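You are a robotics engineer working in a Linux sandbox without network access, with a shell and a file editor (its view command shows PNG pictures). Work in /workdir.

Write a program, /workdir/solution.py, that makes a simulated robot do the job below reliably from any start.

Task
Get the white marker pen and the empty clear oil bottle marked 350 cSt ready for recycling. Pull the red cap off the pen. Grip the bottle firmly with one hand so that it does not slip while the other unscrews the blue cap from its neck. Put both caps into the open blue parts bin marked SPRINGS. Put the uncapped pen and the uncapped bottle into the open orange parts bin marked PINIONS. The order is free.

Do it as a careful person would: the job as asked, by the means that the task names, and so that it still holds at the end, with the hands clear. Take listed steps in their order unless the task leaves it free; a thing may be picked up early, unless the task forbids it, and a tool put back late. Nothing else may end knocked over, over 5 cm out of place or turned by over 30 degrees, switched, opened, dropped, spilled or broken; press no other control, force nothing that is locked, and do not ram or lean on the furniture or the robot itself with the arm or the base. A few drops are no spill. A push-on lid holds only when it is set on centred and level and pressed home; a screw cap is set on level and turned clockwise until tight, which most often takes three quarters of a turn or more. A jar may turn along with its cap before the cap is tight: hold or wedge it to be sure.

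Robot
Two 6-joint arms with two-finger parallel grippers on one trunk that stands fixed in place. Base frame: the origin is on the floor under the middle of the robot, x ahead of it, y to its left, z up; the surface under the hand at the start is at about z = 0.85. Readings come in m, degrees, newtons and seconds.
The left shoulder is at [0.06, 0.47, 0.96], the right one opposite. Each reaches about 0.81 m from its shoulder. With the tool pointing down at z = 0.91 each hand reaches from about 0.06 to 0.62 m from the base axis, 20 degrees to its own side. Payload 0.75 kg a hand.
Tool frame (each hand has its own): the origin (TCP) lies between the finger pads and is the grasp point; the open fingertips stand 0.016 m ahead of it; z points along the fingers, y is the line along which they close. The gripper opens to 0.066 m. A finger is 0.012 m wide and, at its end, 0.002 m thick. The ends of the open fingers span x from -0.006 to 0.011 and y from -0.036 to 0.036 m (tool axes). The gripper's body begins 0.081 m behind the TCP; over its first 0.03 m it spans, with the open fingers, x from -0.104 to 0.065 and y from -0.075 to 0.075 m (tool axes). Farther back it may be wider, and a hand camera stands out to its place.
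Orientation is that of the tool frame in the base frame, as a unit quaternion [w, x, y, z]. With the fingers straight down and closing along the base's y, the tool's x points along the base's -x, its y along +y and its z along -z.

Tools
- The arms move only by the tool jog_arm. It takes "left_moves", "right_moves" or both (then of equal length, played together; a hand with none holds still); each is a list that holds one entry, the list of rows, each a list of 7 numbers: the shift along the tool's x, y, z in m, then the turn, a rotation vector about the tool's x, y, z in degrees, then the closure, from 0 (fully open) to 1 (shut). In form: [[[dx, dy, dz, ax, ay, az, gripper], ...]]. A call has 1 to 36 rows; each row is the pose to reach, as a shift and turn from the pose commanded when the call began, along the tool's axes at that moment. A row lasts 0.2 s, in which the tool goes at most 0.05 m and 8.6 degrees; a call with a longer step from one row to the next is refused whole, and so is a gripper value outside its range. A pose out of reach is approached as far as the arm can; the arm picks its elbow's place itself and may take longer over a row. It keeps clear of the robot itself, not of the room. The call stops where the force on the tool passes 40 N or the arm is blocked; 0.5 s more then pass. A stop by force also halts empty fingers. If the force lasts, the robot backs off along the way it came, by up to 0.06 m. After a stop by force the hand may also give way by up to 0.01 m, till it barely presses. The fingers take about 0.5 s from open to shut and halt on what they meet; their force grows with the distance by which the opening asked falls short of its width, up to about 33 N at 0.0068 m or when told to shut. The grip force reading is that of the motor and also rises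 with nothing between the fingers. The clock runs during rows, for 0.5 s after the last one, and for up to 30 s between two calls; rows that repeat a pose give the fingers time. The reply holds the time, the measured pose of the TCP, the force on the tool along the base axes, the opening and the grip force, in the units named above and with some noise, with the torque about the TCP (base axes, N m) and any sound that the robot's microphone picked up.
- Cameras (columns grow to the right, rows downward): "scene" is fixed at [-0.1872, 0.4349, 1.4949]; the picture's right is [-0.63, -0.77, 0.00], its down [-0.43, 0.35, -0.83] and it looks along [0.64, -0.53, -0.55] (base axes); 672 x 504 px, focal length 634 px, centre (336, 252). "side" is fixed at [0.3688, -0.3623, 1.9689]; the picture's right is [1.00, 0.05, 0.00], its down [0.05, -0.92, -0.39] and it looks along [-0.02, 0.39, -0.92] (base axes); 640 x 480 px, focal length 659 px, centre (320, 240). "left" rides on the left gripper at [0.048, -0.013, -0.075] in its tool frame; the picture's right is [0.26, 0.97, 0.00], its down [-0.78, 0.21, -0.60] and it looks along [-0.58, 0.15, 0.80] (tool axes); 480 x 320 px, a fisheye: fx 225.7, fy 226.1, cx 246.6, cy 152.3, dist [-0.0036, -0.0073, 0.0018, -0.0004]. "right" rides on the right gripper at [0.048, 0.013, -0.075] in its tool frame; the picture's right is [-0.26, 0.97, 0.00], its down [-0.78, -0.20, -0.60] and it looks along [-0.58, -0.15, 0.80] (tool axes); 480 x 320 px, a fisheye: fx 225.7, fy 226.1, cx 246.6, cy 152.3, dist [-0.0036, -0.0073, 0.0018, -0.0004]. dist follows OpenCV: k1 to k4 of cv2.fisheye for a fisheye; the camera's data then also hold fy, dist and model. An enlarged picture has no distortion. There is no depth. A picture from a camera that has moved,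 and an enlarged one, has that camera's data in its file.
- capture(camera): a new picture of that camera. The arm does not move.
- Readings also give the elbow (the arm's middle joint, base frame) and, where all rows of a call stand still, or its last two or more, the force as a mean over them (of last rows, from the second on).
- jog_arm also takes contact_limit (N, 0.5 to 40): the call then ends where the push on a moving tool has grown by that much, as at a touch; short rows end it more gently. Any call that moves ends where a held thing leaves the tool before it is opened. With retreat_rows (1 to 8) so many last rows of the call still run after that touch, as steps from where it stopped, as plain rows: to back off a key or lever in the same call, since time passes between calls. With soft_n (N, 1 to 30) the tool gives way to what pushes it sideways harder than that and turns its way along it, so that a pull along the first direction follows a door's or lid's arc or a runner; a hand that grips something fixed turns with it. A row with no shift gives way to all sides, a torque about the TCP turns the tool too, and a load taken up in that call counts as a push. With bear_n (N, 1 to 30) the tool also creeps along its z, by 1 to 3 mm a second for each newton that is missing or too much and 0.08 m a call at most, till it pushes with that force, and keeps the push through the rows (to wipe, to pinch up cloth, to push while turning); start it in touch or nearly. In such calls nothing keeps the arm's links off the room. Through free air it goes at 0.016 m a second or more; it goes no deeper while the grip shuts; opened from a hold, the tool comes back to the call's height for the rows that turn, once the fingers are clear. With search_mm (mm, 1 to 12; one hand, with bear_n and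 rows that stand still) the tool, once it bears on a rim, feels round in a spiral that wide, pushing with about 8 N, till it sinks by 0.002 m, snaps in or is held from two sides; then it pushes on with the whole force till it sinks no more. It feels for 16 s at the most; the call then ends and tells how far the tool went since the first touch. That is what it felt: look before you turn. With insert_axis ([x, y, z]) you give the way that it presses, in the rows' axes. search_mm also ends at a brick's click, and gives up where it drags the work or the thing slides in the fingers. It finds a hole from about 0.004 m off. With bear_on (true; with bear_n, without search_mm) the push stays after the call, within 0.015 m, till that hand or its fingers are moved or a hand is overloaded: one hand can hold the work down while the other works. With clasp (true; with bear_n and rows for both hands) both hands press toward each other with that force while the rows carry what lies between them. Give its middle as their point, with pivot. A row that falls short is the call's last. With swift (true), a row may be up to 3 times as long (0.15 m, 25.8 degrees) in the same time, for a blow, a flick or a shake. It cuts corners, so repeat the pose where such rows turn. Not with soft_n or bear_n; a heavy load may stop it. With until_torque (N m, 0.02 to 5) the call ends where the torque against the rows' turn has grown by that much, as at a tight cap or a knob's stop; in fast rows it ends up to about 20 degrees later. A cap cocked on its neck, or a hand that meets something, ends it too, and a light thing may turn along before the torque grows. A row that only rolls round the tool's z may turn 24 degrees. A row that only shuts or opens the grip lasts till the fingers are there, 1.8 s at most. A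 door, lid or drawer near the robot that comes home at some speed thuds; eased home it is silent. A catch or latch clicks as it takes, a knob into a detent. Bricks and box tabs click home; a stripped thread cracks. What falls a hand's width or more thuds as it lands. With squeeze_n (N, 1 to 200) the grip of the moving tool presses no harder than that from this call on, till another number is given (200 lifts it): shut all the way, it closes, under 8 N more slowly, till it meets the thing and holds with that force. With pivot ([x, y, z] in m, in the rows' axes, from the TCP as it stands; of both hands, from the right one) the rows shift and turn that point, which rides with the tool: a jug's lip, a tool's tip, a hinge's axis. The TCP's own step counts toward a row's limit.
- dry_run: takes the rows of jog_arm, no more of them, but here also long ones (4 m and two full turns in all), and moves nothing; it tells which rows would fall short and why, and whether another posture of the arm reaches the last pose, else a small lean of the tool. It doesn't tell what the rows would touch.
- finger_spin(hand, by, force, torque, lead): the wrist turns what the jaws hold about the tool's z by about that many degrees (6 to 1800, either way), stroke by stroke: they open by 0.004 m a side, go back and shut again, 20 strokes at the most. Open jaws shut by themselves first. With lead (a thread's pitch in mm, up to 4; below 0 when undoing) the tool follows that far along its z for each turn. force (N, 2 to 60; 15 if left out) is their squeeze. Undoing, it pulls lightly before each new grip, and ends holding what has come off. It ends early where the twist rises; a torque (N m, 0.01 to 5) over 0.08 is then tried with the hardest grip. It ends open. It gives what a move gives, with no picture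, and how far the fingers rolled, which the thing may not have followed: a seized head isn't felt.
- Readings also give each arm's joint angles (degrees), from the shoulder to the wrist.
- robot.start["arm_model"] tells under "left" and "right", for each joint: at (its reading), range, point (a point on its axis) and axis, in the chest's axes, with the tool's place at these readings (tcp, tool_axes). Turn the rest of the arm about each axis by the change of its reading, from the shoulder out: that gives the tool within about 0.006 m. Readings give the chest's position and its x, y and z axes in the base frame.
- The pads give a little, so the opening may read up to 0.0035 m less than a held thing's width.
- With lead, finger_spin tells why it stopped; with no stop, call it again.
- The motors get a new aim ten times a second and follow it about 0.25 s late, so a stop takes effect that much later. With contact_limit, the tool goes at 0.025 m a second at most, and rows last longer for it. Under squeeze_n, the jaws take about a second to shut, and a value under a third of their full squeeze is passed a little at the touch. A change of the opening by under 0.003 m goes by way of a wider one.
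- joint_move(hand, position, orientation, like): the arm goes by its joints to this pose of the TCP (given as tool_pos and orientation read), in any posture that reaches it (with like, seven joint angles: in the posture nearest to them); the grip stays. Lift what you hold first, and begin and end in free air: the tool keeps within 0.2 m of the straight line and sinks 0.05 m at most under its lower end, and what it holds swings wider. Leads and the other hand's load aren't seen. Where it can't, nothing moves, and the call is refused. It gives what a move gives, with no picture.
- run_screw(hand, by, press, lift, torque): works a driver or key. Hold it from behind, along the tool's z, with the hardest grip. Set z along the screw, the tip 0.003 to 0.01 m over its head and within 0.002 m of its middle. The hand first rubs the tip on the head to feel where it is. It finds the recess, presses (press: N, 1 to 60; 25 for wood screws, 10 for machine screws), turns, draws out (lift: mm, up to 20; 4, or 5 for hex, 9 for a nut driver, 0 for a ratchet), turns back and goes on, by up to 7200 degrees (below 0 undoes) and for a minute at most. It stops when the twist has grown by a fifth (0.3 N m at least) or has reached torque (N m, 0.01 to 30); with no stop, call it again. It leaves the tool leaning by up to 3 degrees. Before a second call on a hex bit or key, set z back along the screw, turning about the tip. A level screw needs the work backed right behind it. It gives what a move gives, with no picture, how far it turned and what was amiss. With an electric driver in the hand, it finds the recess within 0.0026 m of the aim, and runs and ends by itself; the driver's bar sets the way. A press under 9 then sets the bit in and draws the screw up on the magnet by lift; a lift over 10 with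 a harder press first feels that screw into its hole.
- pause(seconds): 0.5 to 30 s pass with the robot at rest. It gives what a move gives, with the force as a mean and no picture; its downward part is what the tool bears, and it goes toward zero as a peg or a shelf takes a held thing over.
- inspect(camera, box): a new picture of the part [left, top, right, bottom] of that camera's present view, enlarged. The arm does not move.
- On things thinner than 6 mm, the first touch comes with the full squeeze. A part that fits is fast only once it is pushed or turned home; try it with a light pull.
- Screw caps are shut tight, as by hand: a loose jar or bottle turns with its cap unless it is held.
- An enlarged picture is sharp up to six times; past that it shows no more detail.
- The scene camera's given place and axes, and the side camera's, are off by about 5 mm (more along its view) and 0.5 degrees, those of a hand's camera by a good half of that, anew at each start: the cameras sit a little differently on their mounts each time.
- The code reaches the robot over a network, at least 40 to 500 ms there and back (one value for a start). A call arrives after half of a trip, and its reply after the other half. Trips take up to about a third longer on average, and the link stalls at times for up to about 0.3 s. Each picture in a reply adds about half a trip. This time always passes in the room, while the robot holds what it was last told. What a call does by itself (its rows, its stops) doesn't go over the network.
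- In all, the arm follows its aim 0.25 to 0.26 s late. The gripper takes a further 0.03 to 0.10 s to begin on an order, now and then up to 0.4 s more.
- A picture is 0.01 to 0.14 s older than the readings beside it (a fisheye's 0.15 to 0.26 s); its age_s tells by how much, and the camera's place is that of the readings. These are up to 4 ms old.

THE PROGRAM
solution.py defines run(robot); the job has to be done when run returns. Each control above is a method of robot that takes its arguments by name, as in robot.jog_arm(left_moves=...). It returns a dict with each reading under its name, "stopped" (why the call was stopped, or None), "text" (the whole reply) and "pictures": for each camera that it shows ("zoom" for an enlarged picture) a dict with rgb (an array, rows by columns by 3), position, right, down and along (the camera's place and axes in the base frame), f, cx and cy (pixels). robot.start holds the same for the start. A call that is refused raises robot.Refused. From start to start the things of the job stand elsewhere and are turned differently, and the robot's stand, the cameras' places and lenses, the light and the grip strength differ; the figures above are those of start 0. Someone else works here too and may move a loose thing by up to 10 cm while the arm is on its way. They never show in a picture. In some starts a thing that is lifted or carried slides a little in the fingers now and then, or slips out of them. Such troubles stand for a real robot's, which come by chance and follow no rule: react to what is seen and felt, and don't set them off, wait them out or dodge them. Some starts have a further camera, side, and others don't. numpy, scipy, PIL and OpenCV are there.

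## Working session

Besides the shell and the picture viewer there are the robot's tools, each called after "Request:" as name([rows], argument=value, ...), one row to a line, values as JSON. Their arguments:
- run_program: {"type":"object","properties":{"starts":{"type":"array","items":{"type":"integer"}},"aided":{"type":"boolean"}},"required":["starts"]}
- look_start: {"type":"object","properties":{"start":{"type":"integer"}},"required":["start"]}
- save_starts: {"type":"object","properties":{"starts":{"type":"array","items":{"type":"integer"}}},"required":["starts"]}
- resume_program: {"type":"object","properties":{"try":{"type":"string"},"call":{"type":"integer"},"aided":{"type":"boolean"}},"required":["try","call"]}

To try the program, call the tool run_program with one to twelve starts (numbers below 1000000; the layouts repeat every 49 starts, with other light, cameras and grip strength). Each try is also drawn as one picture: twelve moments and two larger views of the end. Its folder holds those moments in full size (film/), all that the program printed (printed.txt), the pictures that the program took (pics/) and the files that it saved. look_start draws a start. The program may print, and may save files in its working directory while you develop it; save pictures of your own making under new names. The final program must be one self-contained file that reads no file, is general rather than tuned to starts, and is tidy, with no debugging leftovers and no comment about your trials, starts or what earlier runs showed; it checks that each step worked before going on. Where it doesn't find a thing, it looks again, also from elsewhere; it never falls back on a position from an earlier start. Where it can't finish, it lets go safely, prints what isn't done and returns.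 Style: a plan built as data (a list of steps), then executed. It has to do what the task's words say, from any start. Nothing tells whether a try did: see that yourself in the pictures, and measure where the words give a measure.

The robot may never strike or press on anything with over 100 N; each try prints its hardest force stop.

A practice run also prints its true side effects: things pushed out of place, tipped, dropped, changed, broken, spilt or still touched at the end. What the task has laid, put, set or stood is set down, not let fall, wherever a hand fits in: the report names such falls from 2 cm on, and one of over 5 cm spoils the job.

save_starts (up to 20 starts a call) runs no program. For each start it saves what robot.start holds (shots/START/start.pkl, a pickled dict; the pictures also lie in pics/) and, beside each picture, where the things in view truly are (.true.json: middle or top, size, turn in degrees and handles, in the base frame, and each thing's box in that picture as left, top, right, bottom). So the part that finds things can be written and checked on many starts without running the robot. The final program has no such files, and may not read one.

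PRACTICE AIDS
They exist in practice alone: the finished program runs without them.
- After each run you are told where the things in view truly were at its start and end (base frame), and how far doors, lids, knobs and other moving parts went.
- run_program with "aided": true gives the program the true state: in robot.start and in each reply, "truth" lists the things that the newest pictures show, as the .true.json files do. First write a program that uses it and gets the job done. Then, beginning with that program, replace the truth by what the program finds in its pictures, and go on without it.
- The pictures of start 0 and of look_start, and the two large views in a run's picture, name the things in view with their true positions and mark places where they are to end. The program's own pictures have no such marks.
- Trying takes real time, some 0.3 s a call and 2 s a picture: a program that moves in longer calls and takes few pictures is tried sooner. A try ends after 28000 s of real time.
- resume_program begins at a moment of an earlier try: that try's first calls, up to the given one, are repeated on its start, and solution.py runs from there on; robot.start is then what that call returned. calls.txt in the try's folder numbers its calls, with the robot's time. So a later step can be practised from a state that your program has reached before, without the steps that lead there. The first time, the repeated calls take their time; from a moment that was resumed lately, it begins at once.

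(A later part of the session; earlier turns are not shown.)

```bash
cd /workdir && cat src/a_geometry.py
```

```text
"""Uncap a marker pen and an oil bottle and sort the four parts into two bins.

The pictures feed one estimate that holds the places of the things together
with the errors of the arms' joints and of the cameras.  Grasps, two-handed
poses, set-downs and the ways between them are chosen against that estimate.
Units are metres and radians, in the base frame unless said otherwise.
"""
import contextlib
import functools
import itertools
from collections import namedtuple

import cv2
import numpy as np
from scipy.spatial import ConvexHull
from scipy.spatial.transform import Rotation

TABLE = 0.85
HANDS = ("left", "right")
X, Y, Z = np.eye(3)
DEG = np.pi / 180
ROOMY, DEEP = 0.05, 0.005  # Gaps wider and overlaps deeper than these are not measured further.


class Trouble(Exception):
    """A step did not go as planned."""


def other(hand):
    return HANDS[hand == "left"]


# ---------------------------------------------------------------- geometry

def norm(v):
    return np.linalg.norm(v, axis=-1)


def unit(v):
    return v / (norm(v)[..., None] + 1e-12)


def turn(vector):
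    """Rotation matrix of a rotation vector."""
    return cv2.Rodrigues(np.asarray(vector, float))[0]


def turn_of(matrix):
    return Rotation.from_matrix(matrix).as_rotvec()


def heading(angle):
    return np.array([np.cos(angle), np.sin(angle), 0.0])


def axes(z, x=None):
    """Axes with the given z, and with x as near as can be to the given one."""
    z = unit(np.asarray(z, float))
    if x is None:
        x = np.eye(3)[np.argmin(abs(z))]
    x = unit(x - z * (x @ z))
    return np.column_stack([x, np.cross(z, x), z])


class Pose:
    """A place and axes.  pose(points) maps points, a @ b chains two poses."""

    def __init__(self, p=(0, 0, 0), R=np.eye(3)):
        self.p, self.R = np.array(p, float), np.array(R, float)

    def __call__(self, points):
        return np.asarray(points) @ self.R.T + self.p

    def __matmul__(self, other):
        return Pose(self(other.p), self.R @ other.R)

    def inverse(self):
        return Pose(-self.p @ self.R, self.R.T)

    def local(self, points):
        return (np.asarray(points) - self.p) @ self.R

    def shifted(self, by):
        return Pose(self.p + by, self.R)

    def toward(self, other, share):
        return Pose(self.p + share * (other.p - self.p),
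                    self.R @ turn(share * turn_of(self.R.T @ other.R)))

    def apart(self, other):
        """Distance and angle to another pose."""
        return norm(other.p - self.p), norm(turn_of(self.R.T @ other.R))

    def twists(self):
        """Motions (velocity at the origin, spin) along and about the own axes."""
        spin = np.vstack([np.cross(self.p, self.R.T).T, self.R])
        return np.hstack([np.vstack([self.R, np.zeros((3, 3))]), spin])


class Solid:
    """The convex hull of some points."""

    def __init__(self, points):
        self.points = np.asarray(points, float)
        self.planes = np.unique(ConvexHull(self.points).equations.round(6), axis=0)

    def distance(self, points):
        """A lower bound of each point's distance, below 0 inside."""
        return (points @ self.planes[:, :3].T + self.planes[:, 3]).max(axis=-1)

    def hides(self, eye, points, margin):
        """Which points lie behind the solid, grown by margin, as seen from eye."""
        rate = (points - eye) @ self.planes[:, :3].T
        rate[abs(rate) < 1e-9] = 1e-9
        cut = (margin - self.planes[:, :3] @ eye - self.planes[:, 3]) / rate
        enter = np.where(rate < 0, cut, 0).max(axis=1).clip(0)
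        leave = np.where(rate > 0, cut, np.inf).min(axis=1)
        return enter < np.minimum(leave, 1 - 0.002 / norm(points - eye))


def box(xs, ys, zs):
    return np.array(list(itertools.product(xs, ys, zs)), float)


def rings(*profile, count=12):
    """Points of a body of revolution about z, from (radius, z) pairs."""
    a = np.arange(count) * 2 * np.pi / count
    return np.vstack([np.column_stack([r * np.cos(a), r * np.sin(a), np.full(count, z)])
                      for r, z in profile])


def rounded_box(half_x, half_y, radius, zs):
    a = np.linspace(0, np.pi / 2, 5)
    corner = np.column_stack([half_x - radius * (1 - np.cos(a)), half_y - radius * (1 - np.sin(a))])
    return np.array([[sx * x, sy * y, z] for x, y in corner
                     for sx in (-1, 1) for sy in (-1, 1) for z in zs])


def filled(points, spacing):
    """The points, and more along the edges of their convex hull."""
    edges = {tuple(sorted(pair)) for face in ConvexHull(points).simplices
             for pair in itertools.combinations(face, 2)}
    lines = [np.linspace(points[i], points[j], int(norm(points[i] - points[j]) / spacing) + 2)
             for i, j in edges]
    lines = np.vstack(lines)
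    return lines[np.unique((lines / spacing).round(), axis=0, return_index=True)[1]]


class Body:
    """Convex solids that move together, with points along their edges."""

    def __init__(self, placed, spacing):
        clouds = [pose(solid.points) for solid, pose in placed]
        planes = [Solid(cloud).planes for cloud in clouds]
        self.planes, self.first = np.vstack(planes), np.cumsum([0] + [len(p) for p in planes[:-1]])
        self.points = np.vstack([filled(cloud, spacing) for cloud in clouds])
        low, high = self.points.min(axis=0), self.points.max(axis=0)
        self.middle, self.half = (low + high) / 2, (high - low) / 2

    def distance(self, points, limit):
        points = points[(abs(points - self.middle) < self.half + limit).all(axis=1)]
        if not len(points):
            return limit
        heights = self.planes[:, :3] @ points.T + self.planes[:, 3:]
        return min(limit, np.maximum.reduceat(heights, self.first).min())

    def gap(self, pose, other, other_pose, limit=ROOMY):
        if norm(pose(self.middle) - other_pose(other.middle)) > norm(self.half) + norm(other.half) + limit:
            return limit
        relative = pose.inverse() @ other_pose
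        limit = self.distance(relative(other.points), limit)
        return limit if limit < -DEEP else other.distance(relative.local(self.points), limit)


# ------------------------------------------------------------------- robot

JOINTS = [0, 1, 3, 4, 5, 6]
OPEN = 0.066
TIP = 0.016


class Arm:
    """Kinematics of one arm: waist, shoulder, elbow and a three-joint wrist."""

    def __init__(self, model, chest):
        points = np.array(model["point"]) + chest
        self.shoulder = points[1]
        self.upper, self.fore = norm(points[3] - points[1]), norm(points[5] - points[3])
        self.hand = norm(np.array(model["tcp"]) + chest - points[5])
        self.sign = np.sign(model["axis"][0][2])
        self.low, self.high = np.array(model["range"])[JOINTS].T * DEG
        between = np.arccos(unit(points[3] - points[1]) @ unit(points[5] - points[3]))
        self.bend = model["at"][3] * DEG - between

    def chain(self, q):
        """The tool's pose, and a point on and the axis of each joint."""
        waist = turn(Z * self.sign * q[0])
        elbow = self.shoulder + waist @ turn(Y * (q[1] + self.bend))[:, 2] * self.upper
        fore = waist @ turn(Y * (q[1] + q[2])) @ turn(Z * self.sign * q[3])
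        wrist = elbow + fore[:, 2] * self.fore
        R = fore @ turn(Y * q[4]) @ turn(Z * self.sign * q[5])
        points = np.array([self.shoulder, self.shoulder, elbow, wrist, wrist, wrist])
        spins = np.array([self.sign * Z, waist[:, 1], waist[:, 1],
                          self.sign * fore[:, 2], fore[:, 1], self.sign * R[:, 2]])
        return Pose(wrist + R[:, 2] * self.hand, R), points, spins

    def pose(self, q):
        return self.chain(q)[0]

    def angles(self, pose):
        """Joint angles for a pose (elbow up, wrist bent forward), limits aside."""
        d = pose.p - self.hand * pose.R[:, 2] - self.shoulder
        cosine = (d @ d - self.upper ** 2 - self.fore ** 2) / (2 * self.upper * self.fore)
        fold = np.arccos(np.clip(cosine, -1, 1))
        swing = np.arctan2(d[1], d[0])
        lean = np.arctan2(norm(d[:2]), d[2]) - np.arctan2(
            self.fore * np.sin(fold), self.upper + self.fore * np.cos(fold))
        W = (turn(Z * swing) @ turn(Y * (lean + fold))).T @ pose.R
        return np.array([self.sign * swing, lean - self.bend, fold + self.bend,
                         self.sign * np.arctan2(W[1, 2], W[0, 2]),
                         np.arccos(np.clip(W[2, 2], -1, 1)),
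                         self.sign * np.arctan2(W[2, 1], -W[2, 0])])

    def slack(self, q):
        """How far the posture is from joint limits, full stretch and a straight wrist."""
        return min((q - self.low).min() - 7 * DEG, (self.high - q).min() - 7 * DEG,
                   q[2] - self.bend - 22 * DEG, 150 * DEG - q[2], q[4] - 18 * DEG,
                   150 * DEG - abs(q[3]))


def finger_section(side, behind, inner, outer, xs):
    return box(xs, [side * inner, side * outer], [TIP - behind])


def finger_solids(side):
    """The wedge and the base of a finger, with the jaws shut."""
    end = finger_section(side, 0.0, 0.0, 0.0018, (-0.0012, 0.0085))
    waist = finger_section(side, 0.043, 0.0039, 0.0193, (-0.0163, 0.0175))
    knuckle = finger_section(side, 0.066, 0.005, 0.027, (-0.027, 0.026))
    root = finger_section(side, 0.088, 0.0065, 0.027, (-0.02, 0.02))
    return Solid(np.vstack([end, waist])), Solid(np.vstack([waist, knuckle, root]))


FINGERS = {side: finger_solids(side) for side in (-1, 1)}
HOUSING = [(-0.103, -0.093), (-0.115, -0.117), (-0.072, -0.138), (-0.06, -0.112)]
PALM = [Solid(points) for points in (
    box((-0.02, 0.02), (-0.076, 0.076), (-0.072, -0.098)),
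    np.vstack([box((-0.034, 0.034), (-0.03, 0.03), (-0.093, -0.099)),
               box((-0.02, 0.02), (-0.076, 0.076), (-0.093, -0.099))]),
    np.array([[x, y, z] for x, z in HOUSING for y in (-0.025, 0.025)]),
    box((-0.07, -0.03), (-0.018, 0.018), (-0.11, -0.135)),
    box((-0.038, 0.02), (-0.02, 0.02), (-0.084, -0.134)),
    rings((0.03, -0.126), (0.042, -0.135), (0.042, -0.16), (0.036, -0.225), count=8))]
LENS = {hand: Solid(np.array([[x, side * y, z] for y in (0.002, 0.026) for x, z in (
    (0.02, -0.083), (0.02, -0.09), (0.054, -0.091), (0.066, -0.081), (0.057, -0.068))]))
    for hand, side in zip(HANDS, (-1, 1))}
LINK = Solid(rings((0.034, -0.02), (0.034, 0.33), count=8))
LINK_BODY = Body([(LINK, Pose())], 0.05)


def hand_solids(hand, pose, opening):
    """(solid, pose) pairs of a hand: the two wedges first, the hand's camera last."""
    jaws = {side: pose @ Pose(Y * side * opening / 2) for side in FINGERS}
    return ([(FINGERS[side][k], jaws[side]) for k in (0, 1) for side in FINGERS]
            + [(solid, pose) for solid in PALM + [LENS[hand]]])


@functools.lru_cache(maxsize=None)
def hand_body(hand, millimetres):
    return Body(hand_solids(hand, Pose(), millimetres / 1000), 0.014)


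def link_solids(arm, q):
    shoulder, _, elbow, wrist = arm.chain(q)[1][:4]
    return [(LINK, Pose(a, axes(b - a))) for a, b in ((shoulder, elbow), (elbow, wrist))]


# ------------------------------------------------------------------ things

# A coloured piece of a thing.  A band is a label's stripe, seen on its near side only.
Patch = namedtuple("Patch", "colour points band", defaults=[False])

BINS = ("blue bin", "orange bin")
BIN_HALF = np.array([0.0475, 0.075, 0.025])
BIN_WALL = 0.0045
BIN_FLOOR = 0.003
PEN_RADIUS = 0.0085
BOTTLE_RADIUS = 0.0183

BIN_SHELL = rounded_box(*BIN_HALF[:2], 0.0045, (-BIN_HALF[2], BIN_HALF[2]))
BIN_HULL = Solid(BIN_SHELL)
BIN_LABELS = Solid(box((-0.038, 0.038), (-0.08, 0.08), (-0.03, 0.0)))
BIN_WALLS = [box((s * BIN_HALF[0], s * (BIN_HALF[0] - BIN_WALL)), (-BIN_HALF[1], BIN_HALF[1]),
                 (-BIN_HALF[2], BIN_HALF[2])) for s in (-1, 1)]
BIN_WALLS += [box((-BIN_HALF[0], BIN_HALF[0]), (s * BIN_HALF[1], s * (BIN_HALF[1] - BIN_WALL)),
                  (-BIN_HALF[2], BIN_HALF[2])) for s in (-1, 1)]
BARREL = ((PEN_RADIUS, -0.059), (PEN_RADIUS, 0.031))
NIB = ((0.007, 0.031), (0.002, 0.059))
NIB_COLLAR = ((0.0055, 0.031), (0.0055, 0.049))
RED_CAP = ((PEN_RADIUS, -0.022), (PEN_RADIUS, 0.0205), (0.007, 0.022))
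FLASK = ((BOTTLE_RADIUS, -0.055), (BOTTLE_RADIUS, 0.028), (0.011, 0.037))
STRIPE = ((BOTTLE_RADIUS, 0.005), (BOTTLE_RADIUS, 0.016))
NECK = ((0.012, 0.037), (0.01, 0.055))
BLUE_CAP = ((0.013, -0.008), (0.013, 0.007), (0.012, 0.008))
BLUE_CAP_AND_RING = ((0.012, 0.0395), (0.013, 0.042), (0.013, 0.057), (0.012, 0.058))


class Thing:
    """A thing of the job.  Its pose is in the frame of the hand that holds it, if any.

    The z axis of a round thing runs along it, toward its cap or closed end.
    pale is the profile of its white part.  capped_patches show while the cap is on.
    A lost thing keeps its last pose till it is found again.  A stowed one has been laid or seen in its bin.
    """

    def __init__(self, name, shapes, patches, pale=None, cap=None, seat=0.0, capped_patches=()):
        self.name, self.pale, self.cap, self.seat = name, pale, cap, seat
        self.own_solids = [Solid(shape) for shape in shapes]
        self.own_patches, self.capped_patches = patches, capped_patches
        self.pose, self.holder, self.lost, self.stowed = None, None, True, False

    def solids(self):
        seated = [(s, Pose(Z * self.seat)) for s in self.cap.own_solids] if self.cap else []
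        return [(s, Pose()) for s in self.own_solids] + seated

    def body(self):
        return thing_body(self, bool(self.cap))

    def points(self):
        return np.vstack([place(solid.points) for solid, place in self.solids()])

    def patches(self):
        return self.capped_patches if self.cap else self.own_patches

    def rests(self):
        """Axes in which the thing can rest on the bench."""
        if self.name in BINS:
            return [turn(Z * yaw * DEG) for yaw in range(0, 180, 12)]
        laid = [axes(heading(yaw * DEG), Z) for yaw in range(0, 360, 20)]
        return laid if self.name == "pen" else laid + [np.eye(3)]


@functools.lru_cache(maxsize=None)
def thing_body(thing, capped):
    return Body(thing.solids()[:None if capped else len(thing.own_solids)], 0.008)


def make_things():
    def patch(colour, profile, along=0.0, band=False):
        return Patch(colour, rings(*profile, count=32) + Z * along, band)

    red = Thing("red cap", [rings(*RED_CAP)], [patch("red", RED_CAP)])
    blue = Thing("blue cap", [rings(*BLUE_CAP)], [patch("blue", BLUE_CAP)])
    stripe = patch("blue", STRIPE, band=True)
    return {thing.name: thing for thing in (
        Thing("blue bin", BIN_WALLS, [Patch("blue", BIN_SHELL)]),
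        Thing("orange bin", BIN_WALLS, [Patch("orange", BIN_SHELL)]),
        Thing("pen", [rings(*BARREL), rings(*NIB)], [patch("red", NIB_COLLAR)], BARREL,
              red, 0.053, [patch("red", RED_CAP, 0.053)]),
        Thing("bottle", [rings(*FLASK), rings(*NECK)], [stripe], None,
              blue, 0.05, [patch("blue", BLUE_CAP_AND_RING), stripe]),
        red, blue)}
```

```bash
cd /workdir && cat src/b_vision.py src/d_find.py
```

```text
# ---------------------------------------------------------------- pictures

HUES = {"red": (-18, 8.5), "orange": (8.5, 30), "blue": (192, 232)}


def sample(image, pixels):
    flat = pixels.reshape(len(pixels), -1, 2).astype(np.float32)
    values = cv2.remap(image, flat, None, cv2.INTER_LINEAR, borderMode=cv2.BORDER_REPLICATE)
    return values.reshape(pixels.shape[:-1] + image.shape[2:])


def balanced(rgb):
    """A picture without its colour cast, judged by the nearly grey pixels."""
    rgb = np.asarray(rgb, np.float32)
    pixels = rgb[::3, ::3].reshape(-1, 3)
    top = pixels.max(axis=1)
    grey = pixels[(top > 70) & (top < 250) & (np.ptp(pixels, axis=1) < 0.22 * top)]
    return rgb / np.median(grey / grey.mean(axis=1, keepdims=True), axis=0) if len(grey) > 200 else rgb


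def picture_pose(picture):
    R = np.column_stack([picture["right"], picture["down"], picture["along"]])
    return Pose(picture["position"], Rotation.from_matrix(R).as_matrix())


class View:
    """One picture with its lens and colour maps; eye is the camera's estimated pose."""

    def __init__(self, camera, picture):
        self.camera = camera
        self.given = self.eye = picture_pose(picture)
        self.f = np.array([picture["f"], picture.get("fy", picture["f"])])
        self.centre = np.array([picture["cx"], picture["cy"]]) - 0.5
        self.dist = picture["dist"] if picture.get("model") == "fisheye" else None
        self.rgb = balanced(picture["rgb"])
        self.size = np.array(self.rgb.shape[1::-1])
        r, g, b = self.rgb.transpose(2, 0, 1)
        self.grey = (r + g + b) / 3
        self.shade = np.log(cv2.GaussianBlur(self.rgb, (0, 0), 0.6) + 25)
        self.chroma = np.dstack([r - g, b - (r + g) / 2])
        hue = (cv2.cvtColor(self.rgb / 255, cv2.COLOR_RGB2HSV)[..., 0] + 60) % 360 - 60
        vivid = np.ptp(self.rgb, axis=2) / (self.rgb.max(axis=2) + 40)
        self.masks = {colour: ((hue > low) & (hue <= high)
                               & (vivid > (0.135 if colour == "blue" else 0.22))).astype(np.float32)
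                      for colour, (low, high) in HUES.items()}
        self.masks["contour"] = cv2.erode(self.masks["blue"], np.ones((3, 3)))

    def bent(self, angle):
        return 1 + sum(k * angle ** (2 * i + 2) for i, k in enumerate(self.dist))

    def project(self, points):
        d = self.eye.local(points)
        if self.dist is None:
            return self.centre + self.f * d[..., :2] / d[..., 2:].clip(1e-3)
        angle = np.arctan2(norm(d[..., :2]), d[..., 2])
        return self.centre + self.f * unit(d[..., :2]) * (angle * self.bent(angle))[..., None]

    def ray(self, pixel):
        m = (np.asarray(pixel) - self.centre) / self.f
        if self.dist is None:
            return self.eye.R @ unit(np.append(m, 1))
        angle = norm(m) / self.bent(norm(m) / self.bent(norm(m)))
        return self.eye.R @ np.append(unit(m) * np.sin(angle), np.cos(angle))

    def at_height(self, pixel, height):
        ray = self.ray(pixel)
        return self.eye.p + ray * (height - self.eye.p[2]) / min(ray[2], -1e-3)

    def scale(self, point):
        """Pixels per metre at a point."""
        return self.f[0] / norm(point - self.eye.p)

    def shows(self, points):
        pixels = self.project(points)
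        return (((pixels > 2) & (pixels < self.size - 3)).all(axis=-1)
                & (unit(self.eye.local(points))[..., 2] > 0.5))

    def gradient(self, points, normals):
        """Pixels along each normal per metre that its point moves."""
        base = self.project(points)
        return np.column_stack([((self.project(points + 1e-4 * e) - base) * normals).sum(axis=1)
                                for e in (X, Y, Z)]) / 1e-4

    def outline(self, points, band=False):
        """Points along the border of a patch, and the border's outward normals in the picture."""
        if band:
            starts, ends = self.band_border(points)
        else:
            d = (points - self.eye.p) @ axes(points.mean(axis=0) - self.eye.p)
            flat = (1000 * d[:, :2] / d[:, 2:].clip(1e-3)).astype(np.float32)
            starts = points[cv2.convexHull(flat, returnPoints=False).ravel()]
            ends = np.roll(starts, -1, axis=0)
        lengths = norm(self.project(ends) - self.project(starts)) + 1e-6
        total = np.cumsum(lengths)
        count = int(np.clip(total[-1] / 2, 24, 120))
        along = (np.arange(count) + 0.5) * total[-1] / count
        k = np.searchsorted(total, along)
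        border = ends[k] + (starts[k] - ends[k]) * ((total[k] - along) / lengths[k])[:, None]
        pixels = self.project(border)
        tangents = unit(self.project(border + 1e-3 * (ends[k] - starts[k])) - pixels)
        normals = tangents[:, ::-1] * [1, -1]
        return border, normals * np.sign(((pixels - pixels.mean(axis=0)) * normals).sum())

    def band_border(self, points):
        lower, upper = np.split(points, 2)
        facing = (unit(lower - lower.mean(axis=0)) * unit(self.eye.p - lower)).sum(axis=1)
        width = max(2, int((facing > 0.12).sum()) // 2)
        near = (np.argmax(facing) + np.arange(-width, width + 1)) % len(lower)
        loop = np.vstack([lower[near], upper[near[::-1]]])
        return loop, np.roll(loop, -1, axis=0)

    def edges(self, colour, pixels, normals, reach):
        """Where along each normal the colour ends, and whether it does so within reach."""
        steps = np.arange(-reach - 2.5, reach + 2.6, 0.5)
        track = pixels[:, None] + normals[:, None] * steps[:, None]
        if colour == "finger":
            tone = sample(self.grey, track)[..., None]
            inner, outer = tone[:, :-10, 0], tone[:, 10:, 0]
            fall = np.where((inner < 130) & (outer > 1.5 * inner + 35), (outer - inner) / 80, 0)
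        elif colour == "contour":
            tone = sample(self.shade, track)
            fall = np.minimum(norm(tone[:, 7:-3] - tone[:, 3:-7]) / 0.2, 3)
        else:
            tone, mask = sample(self.chroma, track), sample(self.masks[colour], track)
            fall = (mask[:, 1:-9] + mask[:, 3:-7] - mask[:, 7:-3] - mask[:, 9:-1]) / 2
        middle = steps[5:-5]
        best = np.argmax(fall * (1 - 0.2 * (middle / reach) ** 2), axis=1)
        rows = np.arange(len(pixels))[:, None]
        slope = norm(tone[:, 2:] - tone[:, :-2])[rows, best[:, None] + np.arange(9)]
        slope = (slope - 0.4 * slope.max(axis=1, keepdims=True)).clip(0)
        offset = middle[best] + slope @ np.arange(-2, 2.1, 0.5) / (slope.sum(axis=1) + 1e-9)
        return offset, fall[rows[:, 0], best] > 0.55

    def match(self, colour, pixels, normals, radius):
        """The shift within radius at which a border best encloses the colour.

        With it come its score and the share of the border that has the colour inside.
        """
        girth = max(1.2, 0.012 * norm(np.diff(pixels, axis=0)).sum())
        stride = max(1.0, radius / 12)
        grid = np.arange(-int(radius / stride), int(radius / stride) + 1) * stride
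        shifts = np.array([s for s in itertools.product(grid, grid) if np.hypot(*s) <= radius])
        girth = max(girth, 0.7 * stride)
        places = shifts[:, None] + pixels
        inside = sample(self.masks[colour], places - girth * normals)
        outside = sample(self.masks[colour], places + 1.3 * girth * normals)
        score = inside.mean(axis=1) - 0.7 * outside.mean(axis=1)
        if colour == "contour":
            across, along = (norm(sample(self.shade, places + girth * way) - sample(self.shade, places - girth * way))
                             for way in (normals, normals[:, ::-1] * [1, -1]))
            inside *= outside * ((across - 1.5 * along) / 0.12).clip(0, 1)
            score = 1.8 * inside.mean(axis=1) - 0.9
        best = np.argmax(score - 0.05 * norm(shifts) / max(radius, 1))
        return shifts[best], score[best], inside[best].mean()

    def ridge(self, middles, along, radius):
        """How plainly a white rod with these points on its axis stands out."""
        across = unit(np.cross(along, middles - self.eye.p))
        offsets = radius * np.linspace(-1.6, 1.6, 13)
        tones = np.median(sample(self.rgb, self.project(middles[:, None] + across[:, None] * offsets[:, None])), axis=0)
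        grey, core = tones.mean(axis=1), tones[4:9]
        white = core.mean(axis=1).max() > 0.85 * grey.max() and np.ptp(core.mean(axis=0)) < 0.25 * core.mean()
        return abs(np.diff(grey)).sum() / grey.max() if white else 0.0

    def blank(self, points):
        """Wipe the colours from the image of some points' hull."""
        hull = cv2.convexHull(self.project(points).round().astype(np.int32))
        for mask in self.masks.values():
            cv2.fillConvexPoly(mask, hull, 0)
            cv2.polylines(mask, [hull], True, 0, 7)

    def blobs(self, colour):
        """Centre and area of each region of a colour."""
        _, _, stats, centres = cv2.connectedComponentsWithStats(self.masks[colour].astype(np.uint8))
        return [(c, s[4]) for c, s in zip(centres[1:], stats[1:]) if s[4] >= 8]



# ----------------------------------------------------------------- finding

BENCH_LOW, BENCH_HIGH = np.array([0.15, -0.55]), np.array([0.68, 0.6])
RESTING = spread(np.array([0.007, 0.007, 0.0007]), np.array([0.3, 0.3, 7]))
GRIPPED = spread(np.array([0.002, 0.0003, 0.002]), np.array([0.7, 3, 0.7]))


def resting_guesses(world, view, thing):
    """Resting poses that put the thing's chief patch on a region of its colour, or in a bin of it."""
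    patch, points = thing.patches()[0], thing.points()
    middle, screens = patch.points.mean(axis=0), world.screens(view, thing)
    regions, backdrop = view.blobs(patch.colour), world.things.get(patch.colour + " bin", thing)
    if backdrop is not thing and not backdrop.lost and view.shows(backdrop.pose.p):
        inside = backdrop.pose(box((-0.017, 0.017), (-0.045, -0.015, 0.015, 0.045), [-0.012]))
        regions += [(pixel, None) for pixel in view.project(inside)]
    for pixel, area in regions:
        for R in thing.rests():
            height = (R @ middle)[2] - (points @ R[2]).min()
            floor = TABLE if thing.name in BINS else world.floor(view.at_height(pixel, TABLE + height))
            pose = Pose(view.at_height(pixel, floor + height) - R @ middle, R)
            if not ((BENCH_LOW < pose.p[:2]) & (pose.p[:2] < BENCH_HIGH)).all():
                continue
            corners = view.project(pose(patch.points)).astype(np.float32)
            if not area or 0.15 < area / (cv2.contourArea(cv2.convexHull(corners)) + 1) < 2.5:
                world.put(thing, pose, RESTING * (6 if thing.name in BINS else 1))
                match = world.search(view, thing, screens)
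                if match.score > 0.38:
                    spot = view.at_height(view.project(pose(middle)) + match.shift, floor + height)
                    yield match.score + 0.2 * match.share, pose.shifted(spot - pose(middle))


def gripped_guesses(world, view, thing):
    """Poses to which a held thing may have slid or swivelled between the fingers."""
    last = thing.pose
    for angle, slide in itertools.product(range(-60, 61, 15), (-0.02, -0.01, 0, 0.01, 0.02)):
        pose = Pose(R=turn(Y * angle * DEG)) @ last @ Pose(Z * slide)
        world.put(thing, pose, 3 * GRIPPED, thing.holder)
        match = world.search(view, thing, world.screens(view, thing))
        if match.score > 0.38:
            yield match.score + 0.2 * match.share - 0.002 * abs(angle) - 3 * abs(slide), pose


def paleness(world, view, thing):
    """From -1 to 1: how plainly a picture shows the thing's white part; 0 if it can't tell."""
    if not thing.pale:
        return 0.0
    (radius, low), (_, high) = thing.pale
    pose = world.where(thing)
    middles = pose(np.outer(np.linspace(low, high, 16)[1:-1], Z))
    near = middles + 1.1 * radius * unit(np.cross(pose.R[:, 2], np.cross(view.eye.p - middles, pose.R[:, 2])))
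    middles = middles[world.in_sight(view, near, world.screens(view, thing))]
    return min(view.ridge(middles, pose.R[:, 2], radius) / 0.3 - 1, 1) if len(middles) > 3 else 0.0


def evidence(world, views, thing):
    """Above 0 as far as the pictures show the thing where it is taken to be."""
    total, weight = 0.0, 0.6
    for view in views:
        world.aim(view)
        match = world.search(view, thing, world.screens(view, thing))
        share = match.share * min(view.scale(world.where(thing).p) / 600, 2)
        total += share * (match.score + 0.15 * paleness(world, view, thing) - 0.45)
        weight += share
    return total / weight


def unlikelihood(world, thing, last):
    """What speaks against a resting thing's new place: a long way, an overlap, or clutter that was there before."""
    pose, patch = thing.pose, thing.patches()[0]
    total = 0.8 * max(0, norm(pose.p - last.p) - 0.12) if last else 0.0
    if thing.name in BINS:
        return total
    total += 0.15 * (thing.stowed and not world.bin_at(pose.p))
    for neighbour in [t for t in world.known() if t is not thing and not (t.holder or t.lost)]:
        if neighbour.name in BINS:
            outside = (abs(neighbour.pose.local(pose(thing.points()))[:, :2]) - BIN_HALF[:2]).max(axis=1)
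            total += 0.3 * (outside.min() < -0.008 and outside.max() > 0.002)
        else:
            total += 0.3 * (thing.body().gap(pose, neighbour.body(), neighbour.pose) < -DEEP)
    middle = pose(patch.points.mean(axis=0))
    inner = middle + np.outer([0.2, 0.5, 0.8], pose(patch.points) - middle).reshape(-1, 3)
    if last and middle[2] < TABLE + 0.03:
        for view in world.backgrounds:
            world.aim(view)
            if view.shows(middle):
                total += min(0.3, sample(view.masks[patch.colour], view.project(inner)).mean())
    return total


def find(world, views, thing):
    """Place a thing where the pictures, all of this moment, show it best.

    Tells whether they show it.  If they don't, the estimate stays as it was.
    """
    saved, last, holder = world.save(), thing.pose, thing.holder
    outcomes = [(evidence(world, views, thing) + 0.03, saved)] if last else []
    guesses, tried = [], []
    for view in views:
        world.restore(saved)
        world.aim(view)
        if holder in (None, view.camera):
            source = gripped_guesses if holder else resting_guesses
            guesses += [(score, pose, view) for score, pose in source(world, view, thing)]
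    near = (0.004, 10 * DEG) if holder else (0.025, 50 * DEG)
    for _, pose, first in sorted(guesses, key=lambda entry: -entry[0]):
        if len(tried) == 10 or any(np.less(pose.apart(earlier), near).all() for earlier in tried):
            continue
        tried.append(pose)
        world.restore(saved)
        world.put(thing, pose, 3 * GRIPPED if holder else RESTING, holder)
        if any([world.observe(view, [thing])[0] for view in sorted(views, key=lambda v: v is not first)]):
            against = 0.03 if holder else unlikelihood(world, thing, last)
            outcomes.append((evidence(world, views, thing) - against, world.save()))
    score, state = max(outcomes, key=lambda entry: entry[0], default=(0, saved))
    world.restore(state if score > 0.07 else saved)
    return score > 0.07
```

```bash
cd /workdir && cat src/c_world.py
```

```text
# ---------------------------------------------------------------- estimate

Match = namedtuple("Match", "shift score filled share colour")

JOINT_ERROR = np.array([1.2, 0.5, 0.5, 1.8, 3.0, 2.2]) * DEG
JOINT_DRIFT = np.array([0.2, 0.2, 0.2, 0.4, 0.4, 0.4]) * DEG


def spread(shift, angle):
    """Variances of a pose from its deviations in metres and degrees."""
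    return np.diag(np.concatenate([np.ones(3) * shift, np.ones(3) * angle * DEG]) ** 2)


class World:
    """A Kalman filter over joint errors, camera mounts and the poses of the things."""

    def __init__(self, start):
        chest = np.array(start["chest position"])
        self.arms = {h: Arm(start["arm_model"][h], chest) for h in HANDS}
        self.things = make_things()
        self.cameras = [c for c in start["pictures"] if c not in HANDS]
        self.mounts = {}
        for h in HANDS:
            model = start["arm_model"][h]
            tool = Pose(np.array(model["tcp"]) + chest, axes(*np.array(model["tool_axes"])[[2, 0]]))
            self.mounts[h] = tool.inverse() @ picture_pose(start["pictures"][h])
        priors = {h + " joints": np.diag(JOINT_ERROR ** 2) for h in HANDS}
        priors.update({h: spread(0.0025, 0.3) for h in HANDS})
        priors.update({c: spread(np.array([0.005, 0.005, 0.012]), 0.5) for c in self.cameras})
        self.priors, self.errors = dict(priors), {name: np.zeros(6) for name in priors}
        priors.update({name: spread(0.1, 10) for name in self.things})
        self.slots = {name: slice(6 * k, 6 * k + 6) for k, name in enumerate(priors)}
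        self.P = np.zeros((6 * len(priors), 6 * len(priors)))
        for name, prior in priors.items():
            self.P[self.slots[name], self.slots[name]] = prior
        self.q, self.opening = {}, {}
        self.front, self.back, self.backgrounds = np.inf, -np.inf, []
        self.read(start)

    def read(self, reply):
        for h in HANDS:
            if h + "_tool_pos" in reply:
                w, x, y, z = reply[h + "_orientation"]
                self.set_tool(h, Pose(reply[h + "_tool_pos"], Rotation.from_quat([x, y, z, w]).as_matrix()))
                self.opening[h] = reply[h + "_gripper_width"]

    def set_tool(self, hand, pose):
        q = self.arms[hand].angles(pose)
        moved = min(1.0, abs(q - self.q.get(hand, q)).max() / (30 * DEG))
        self.loosen(hand + " joints", np.diag(JOINT_DRIFT ** 2) * moved)
        self.q[hand] = q

    def loosen(self, name, variance):
        self.P[self.slots[name], self.slots[name]] += variance

    def doubt(self, share):
        """Trust what is known of the joints and cameras less, by a share of the first doubt."""
        for name, prior in self.priors.items():
            self.loosen(name, share * prior)

    def joints(self, hand):
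        return self.q[hand] + self.errors[hand + " joints"]

    def tool(self, hand):
        return self.arms[hand].pose(self.joints(hand))

    def where(self, thing):
        return self.tool(thing.holder) @ thing.pose if thing.holder else thing.pose

    def known(self):
        return [thing for thing in self.things.values() if thing.pose is not None]

    def separate(self):
        """The things, but for caps that are still on."""
        return [t for t in self.things.values() if all(t is not u.cap for u in self.things.values())]

    def held(self, hand):
        return next((thing for thing in self.known() if thing.holder == hand), None)

    def bin_at(self, point):
        """The bin that a point lies in or over."""
        return next((b for b in self.known() if b.name in BINS
                     and (abs(b.pose.local(point)[:2]) < BIN_HALF[:2]).all()), None)

    def floor(self, point):
        return TABLE + (BIN_FLOOR if self.bin_at(point) else 0.0)

    def survey_bench(self, views):
        """The bench is bare as far forward and back as the things stand.  All else in view is clutter."""
        self.backgrounds = [view for view in views if view.camera in self.cameras]
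        for thing in self.known():
            points = thing.pose(thing.points())
            self.front, self.back = min(self.front, points[:, 0].min()), max(self.back, points[:, 0].max() + 0.025)
            for view in self.backgrounds:
                self.aim(view)
                view.blank(points)

    def put(self, thing, pose, variance, holder=None):
        """Start a thing's estimate anew; pose and variance are in the holder's axes."""
        slot = self.slots[thing.name]
        self.P[slot, :] = self.P[:, slot] = 0
        self.P[slot, slot] = variance
        thing.pose, thing.holder = pose, holder

    def let_go(self, thing, pose):
        """Note that a thing has come to rest below a pose."""
        drop = pose(thing.points())[:, 2].min() - self.floor(pose.p)
        self.put(thing, pose.shifted(-Z * drop), spread(np.array([0.006, 0.006, 0.003]), 5))

    def save(self):
        return ({name: e.copy() for name, e in self.errors.items()}, self.P.copy(),
                [(thing, thing.pose, thing.holder) for thing in self.things.values()])

    def restore(self, saved, step=None):
        """Go back to a saved state, changed by step."""
        errors, P, things = saved
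        step = np.zeros(len(P)) if step is None else step
        self.errors = {name: e + step[self.slots[name]] for name, e in errors.items()}
        self.P = P.copy()
        for thing, pose, holder in things:
            d = step[self.slots[thing.name]]
            thing.pose = pose and Pose(pose.p + d[:3], turn(d[3:]) @ pose.R)
            thing.holder = holder

    def view(self, camera, picture):
        view = View(camera, picture)
        if camera in HANDS:
            self.set_tool(camera, view.given @ self.mounts[camera].inverse())
        self.aim(view)
        return view

    def aim(self, view):
        camera, error = view.camera, self.errors[view.camera]
        base = self.tool(camera) @ self.mounts[camera] if camera in HANDS else view.given
        view.eye = base @ Pose(error[:3], turn(error[3:]))

    def sway(self, hand=None, name=None, pose=None):
        """How each unknown moves something that a hand carries, or that has a slot of its own."""
        twists = np.zeros((6, len(self.P)))
        if hand:
            _, points, spins = self.arms[hand].chain(self.joints(hand))
            twists[:, self.slots[hand + " joints"]] = np.hstack([np.cross(points, spins), spins]).T
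        if name:
            twists[:, self.slots[name]] = pose.twists()
        return twists

    def jacobian(self, view, hand, thing, points, normals):
        """Pixels along the normals per unit of each unknown, for points of a hand or a thing."""
        R = self.tool(hand).R if hand else np.eye(3)
        twists = self.sway(hand, thing.name, Pose(self.where(thing).p, R)) if thing else self.sway(hand)
        twists -= self.sway(view.camera if view.camera in HANDS else None, view.camera, view.eye)
        g = view.gradient(points, normals)
        return np.hstack([g, np.cross(points, g)]) @ twists

    def deviation(self, H):
        return np.sqrt(np.linalg.eigvalsh(H @ self.P @ H.T)[-1])

    def screens(self, view, but=None, margin=0.001):
        """(solid, pose, margin) of all that may hide something from a camera."""
        found = []
        for h in HANDS:
            solids = hand_solids(h, self.tool(h), self.opening[h])
            if h == view.camera:
                found += [(s, pose, 0.001) for s, pose in solids[:-1]]
            else:
                tip = self.tool(h).p
                H = self.jacobian(view, h, None, np.array([tip, tip]), np.eye(2))
                doubt = min(0.03, 2 * self.deviation(H) / view.scale(tip)) if view.shows(tip) else 0.02
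                found += [(s, pose, 0.002 + doubt) for s, pose in solids]
                found += [(s, pose, 0.015 + doubt) for s, pose in link_solids(self.arms[h], self.joints(h))]
        for thing in self.known():
            pose = self.where(thing)
            if thing is not but and not thing.lost:
                found += [(s, pose @ place, margin) for s, place in thing.solids()]
            elif thing is but and thing.seat:
                found.append((thing.own_solids[0], pose, 0.0))
        return found

    @staticmethod
    def in_sight(view, points, screens):
        seen = view.shows(points)
        for solid, pose, margin in screens:
            seen &= ~solid.hides(pose.local(view.eye.p), pose.local(points), margin)
        return seen

    def borders(self, view, thing, pose, screens):
        """Colour, border points, normals and share in sight of each patch of a thing.

        Colour tells nothing in front of a bin of that colour.  What lies in it is told by its contour.
        """
        for colour, points, band in thing.patches():
            points = pose(points)
            end_on = abs(unit(points.mean(axis=0) - view.eye.p) @ pose.R[:, 2]) > 0.82
            if not view.shows(points).any() or band and end_on:
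                continue
            points, normals = view.outline(points, band)
            seen = self.in_sight(view, points, screens)
            backdrop = self.things.get(colour + " bin", thing)
            if backdrop is not thing and backdrop.pose and not band:
                if not thing.holder and self.bin_at(pose.p) is backdrop:
                    colour = "contour"
                else:
                    beyond = backdrop.pose.local(points + unit(points - view.eye.p))
                    seen &= ~BIN_HULL.hides(backdrop.pose.local(view.eye.p), beyond, 0.004)
            share = seen.mean()
            if thing.name in BINS:
                seen &= BIN_LABELS.distance(pose.local(points)) > 0
            if seen.mean() > 0.6 or colour != "contour" and (seen.mean() > 0.25 or seen.sum() > 20):
                yield colour, points[seen], normals[seen], share

    def finger_borders(self, view):
        hand = view.camera
        tool = self.tool(hand)
        for solid, pose in hand_solids(hand, tool, self.opening[hand])[:2]:
            points, normals = view.outline(pose(solid.points))
            near_tip = tool.local(points)[:, 2] > TIP - 0.035
            yield "finger", points[near_tip], normals[near_tip], 1.0

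    def search(self, view, thing, screens):
        """Match a thing's image near where it is expected."""
        pose = self.where(thing)
        borders = list(self.borders(view, thing, pose, screens))
        if not borders:
            return Match(None, 0.0, 0.0, 0.0, None)
        colour = borders[0][0]
        points, normals = (np.vstack([b[k] for b in borders if b[0] == colour]) for k in (1, 2))
        H = self.jacobian(view, thing.holder, thing, np.tile(points.mean(axis=0), (2, 1)), np.eye(2))
        radius = 3 + 3.3 * self.deviation(H)
        return Match(*view.match(colour, view.project(points), normals, min(radius, 120)),
                     max(b[3] for b in borders), colour)

    def observe(self, view, things=None):
        """Fit the estimate to a picture.  Gives the things seen, and those plainly not there."""
        self.aim(view)
        starts, plain = {}, set()
        for thing in things or [t for t in self.known() if not t.lost]:
            match = self.search(view, thing, self.screens(view, thing))
            if match.score > 0.38:
                starts[thing] = match.shift
            if match.share > 0.6 and match.colour != "contour" and (match.score > 0.38 or match.filled < 0.75):
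                plain.add(thing)
        saved = self.save()
        while True:
            support, surprise = self.fit(view, starts, saved, fingers=not things)
            worst = min(support, key=support.get, default=None)
            if worst and support[worst] > 0.5 and max(surprise.values()) > 30:
                worst = max(surprise, key=surprise.get)
                plain.add(worst)
            elif not worst or support[worst] > 0.5:
                break
            del starts[worst]
        return set(starts), {t for t in plain - set(starts)
                             if self.search(view, t, self.screens(view, t, 0.006)).share > 0.4}

    def fit(self, view, starts, saved, fingers):
        """Iterated update from the edges of the things in starts.

        Gives for each the share of its border that lies on an edge, and how
        much its own measurements strained the estimate.
        """
        self.restore(saved)
        self.aim(view)
        prior, step = np.linalg.inv(saved[1]), np.zeros(len(self.P))
        fingers &= view.camera in HANDS and not self.held(view.camera) and self.opening[view.camera] > 0.02
        support, blocks = {}, {}
        for k, reach in enumerate((6, 5, 4, 3, 2, 2)):
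            for thing in list(starts) + [None] * fingers:
                borders = (self.borders(view, thing, self.where(thing), self.screens(view, thing))
                           if thing else self.finger_borders(view))
                A, b, hits = np.zeros_like(prior), np.zeros(len(step)), []
                for colour, points, normals, share in borders:
                    shift = starts[thing] if thing and k == 0 else np.zeros(2)
                    scale = view.scale(points.mean(axis=0))
                    span = reach * max(1.0, scale / 1500)
                    offset, found = view.edges(colour, view.project(points) + shift, normals, span)
                    noise = 0.4 + 0.0002 * scale
                    hits.append(found & (abs(offset) < 3 * noise))
                    weight = found / (1 + (offset / max(1.5 * noise, 0.4 * span)) ** 2)
                    weight *= min(1.0, 14 * share / len(points)) / noise ** 2
                    H = self.jacobian(view, thing.holder if thing else view.camera, thing, points, normals)
                    target = offset + normals @ shift + H @ step
                    # All edges of a patch may lie a little inward or outward together.
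                    W = np.diag(weight) - np.outer(weight, weight) / (weight.sum() + 1 / (0.6 * noise) ** 2)
                    A += H.T @ W @ H
                    b += H.T @ W @ target
                blocks[thing] = A, b
                if thing:
                    support[thing] = np.concatenate(hits).mean() if hits else 0.0
            information = prior + sum(A for A, _ in blocks.values())
            pull = sum((b for _, b in blocks.values()), np.zeros(len(step)))
            step = np.linalg.solve(information, pull)
            self.restore(saved, step)
            self.aim(view)
        self.P = np.linalg.inv(information)
        self.P = (self.P + self.P.T) / 2
        surprise = {}
        for thing in starts:
            A, b = blocks[thing]
            change = step - np.linalg.solve(information - A, pull - b)
            surprise[thing] = change @ (information - A) @ change
        return support, surprise
```

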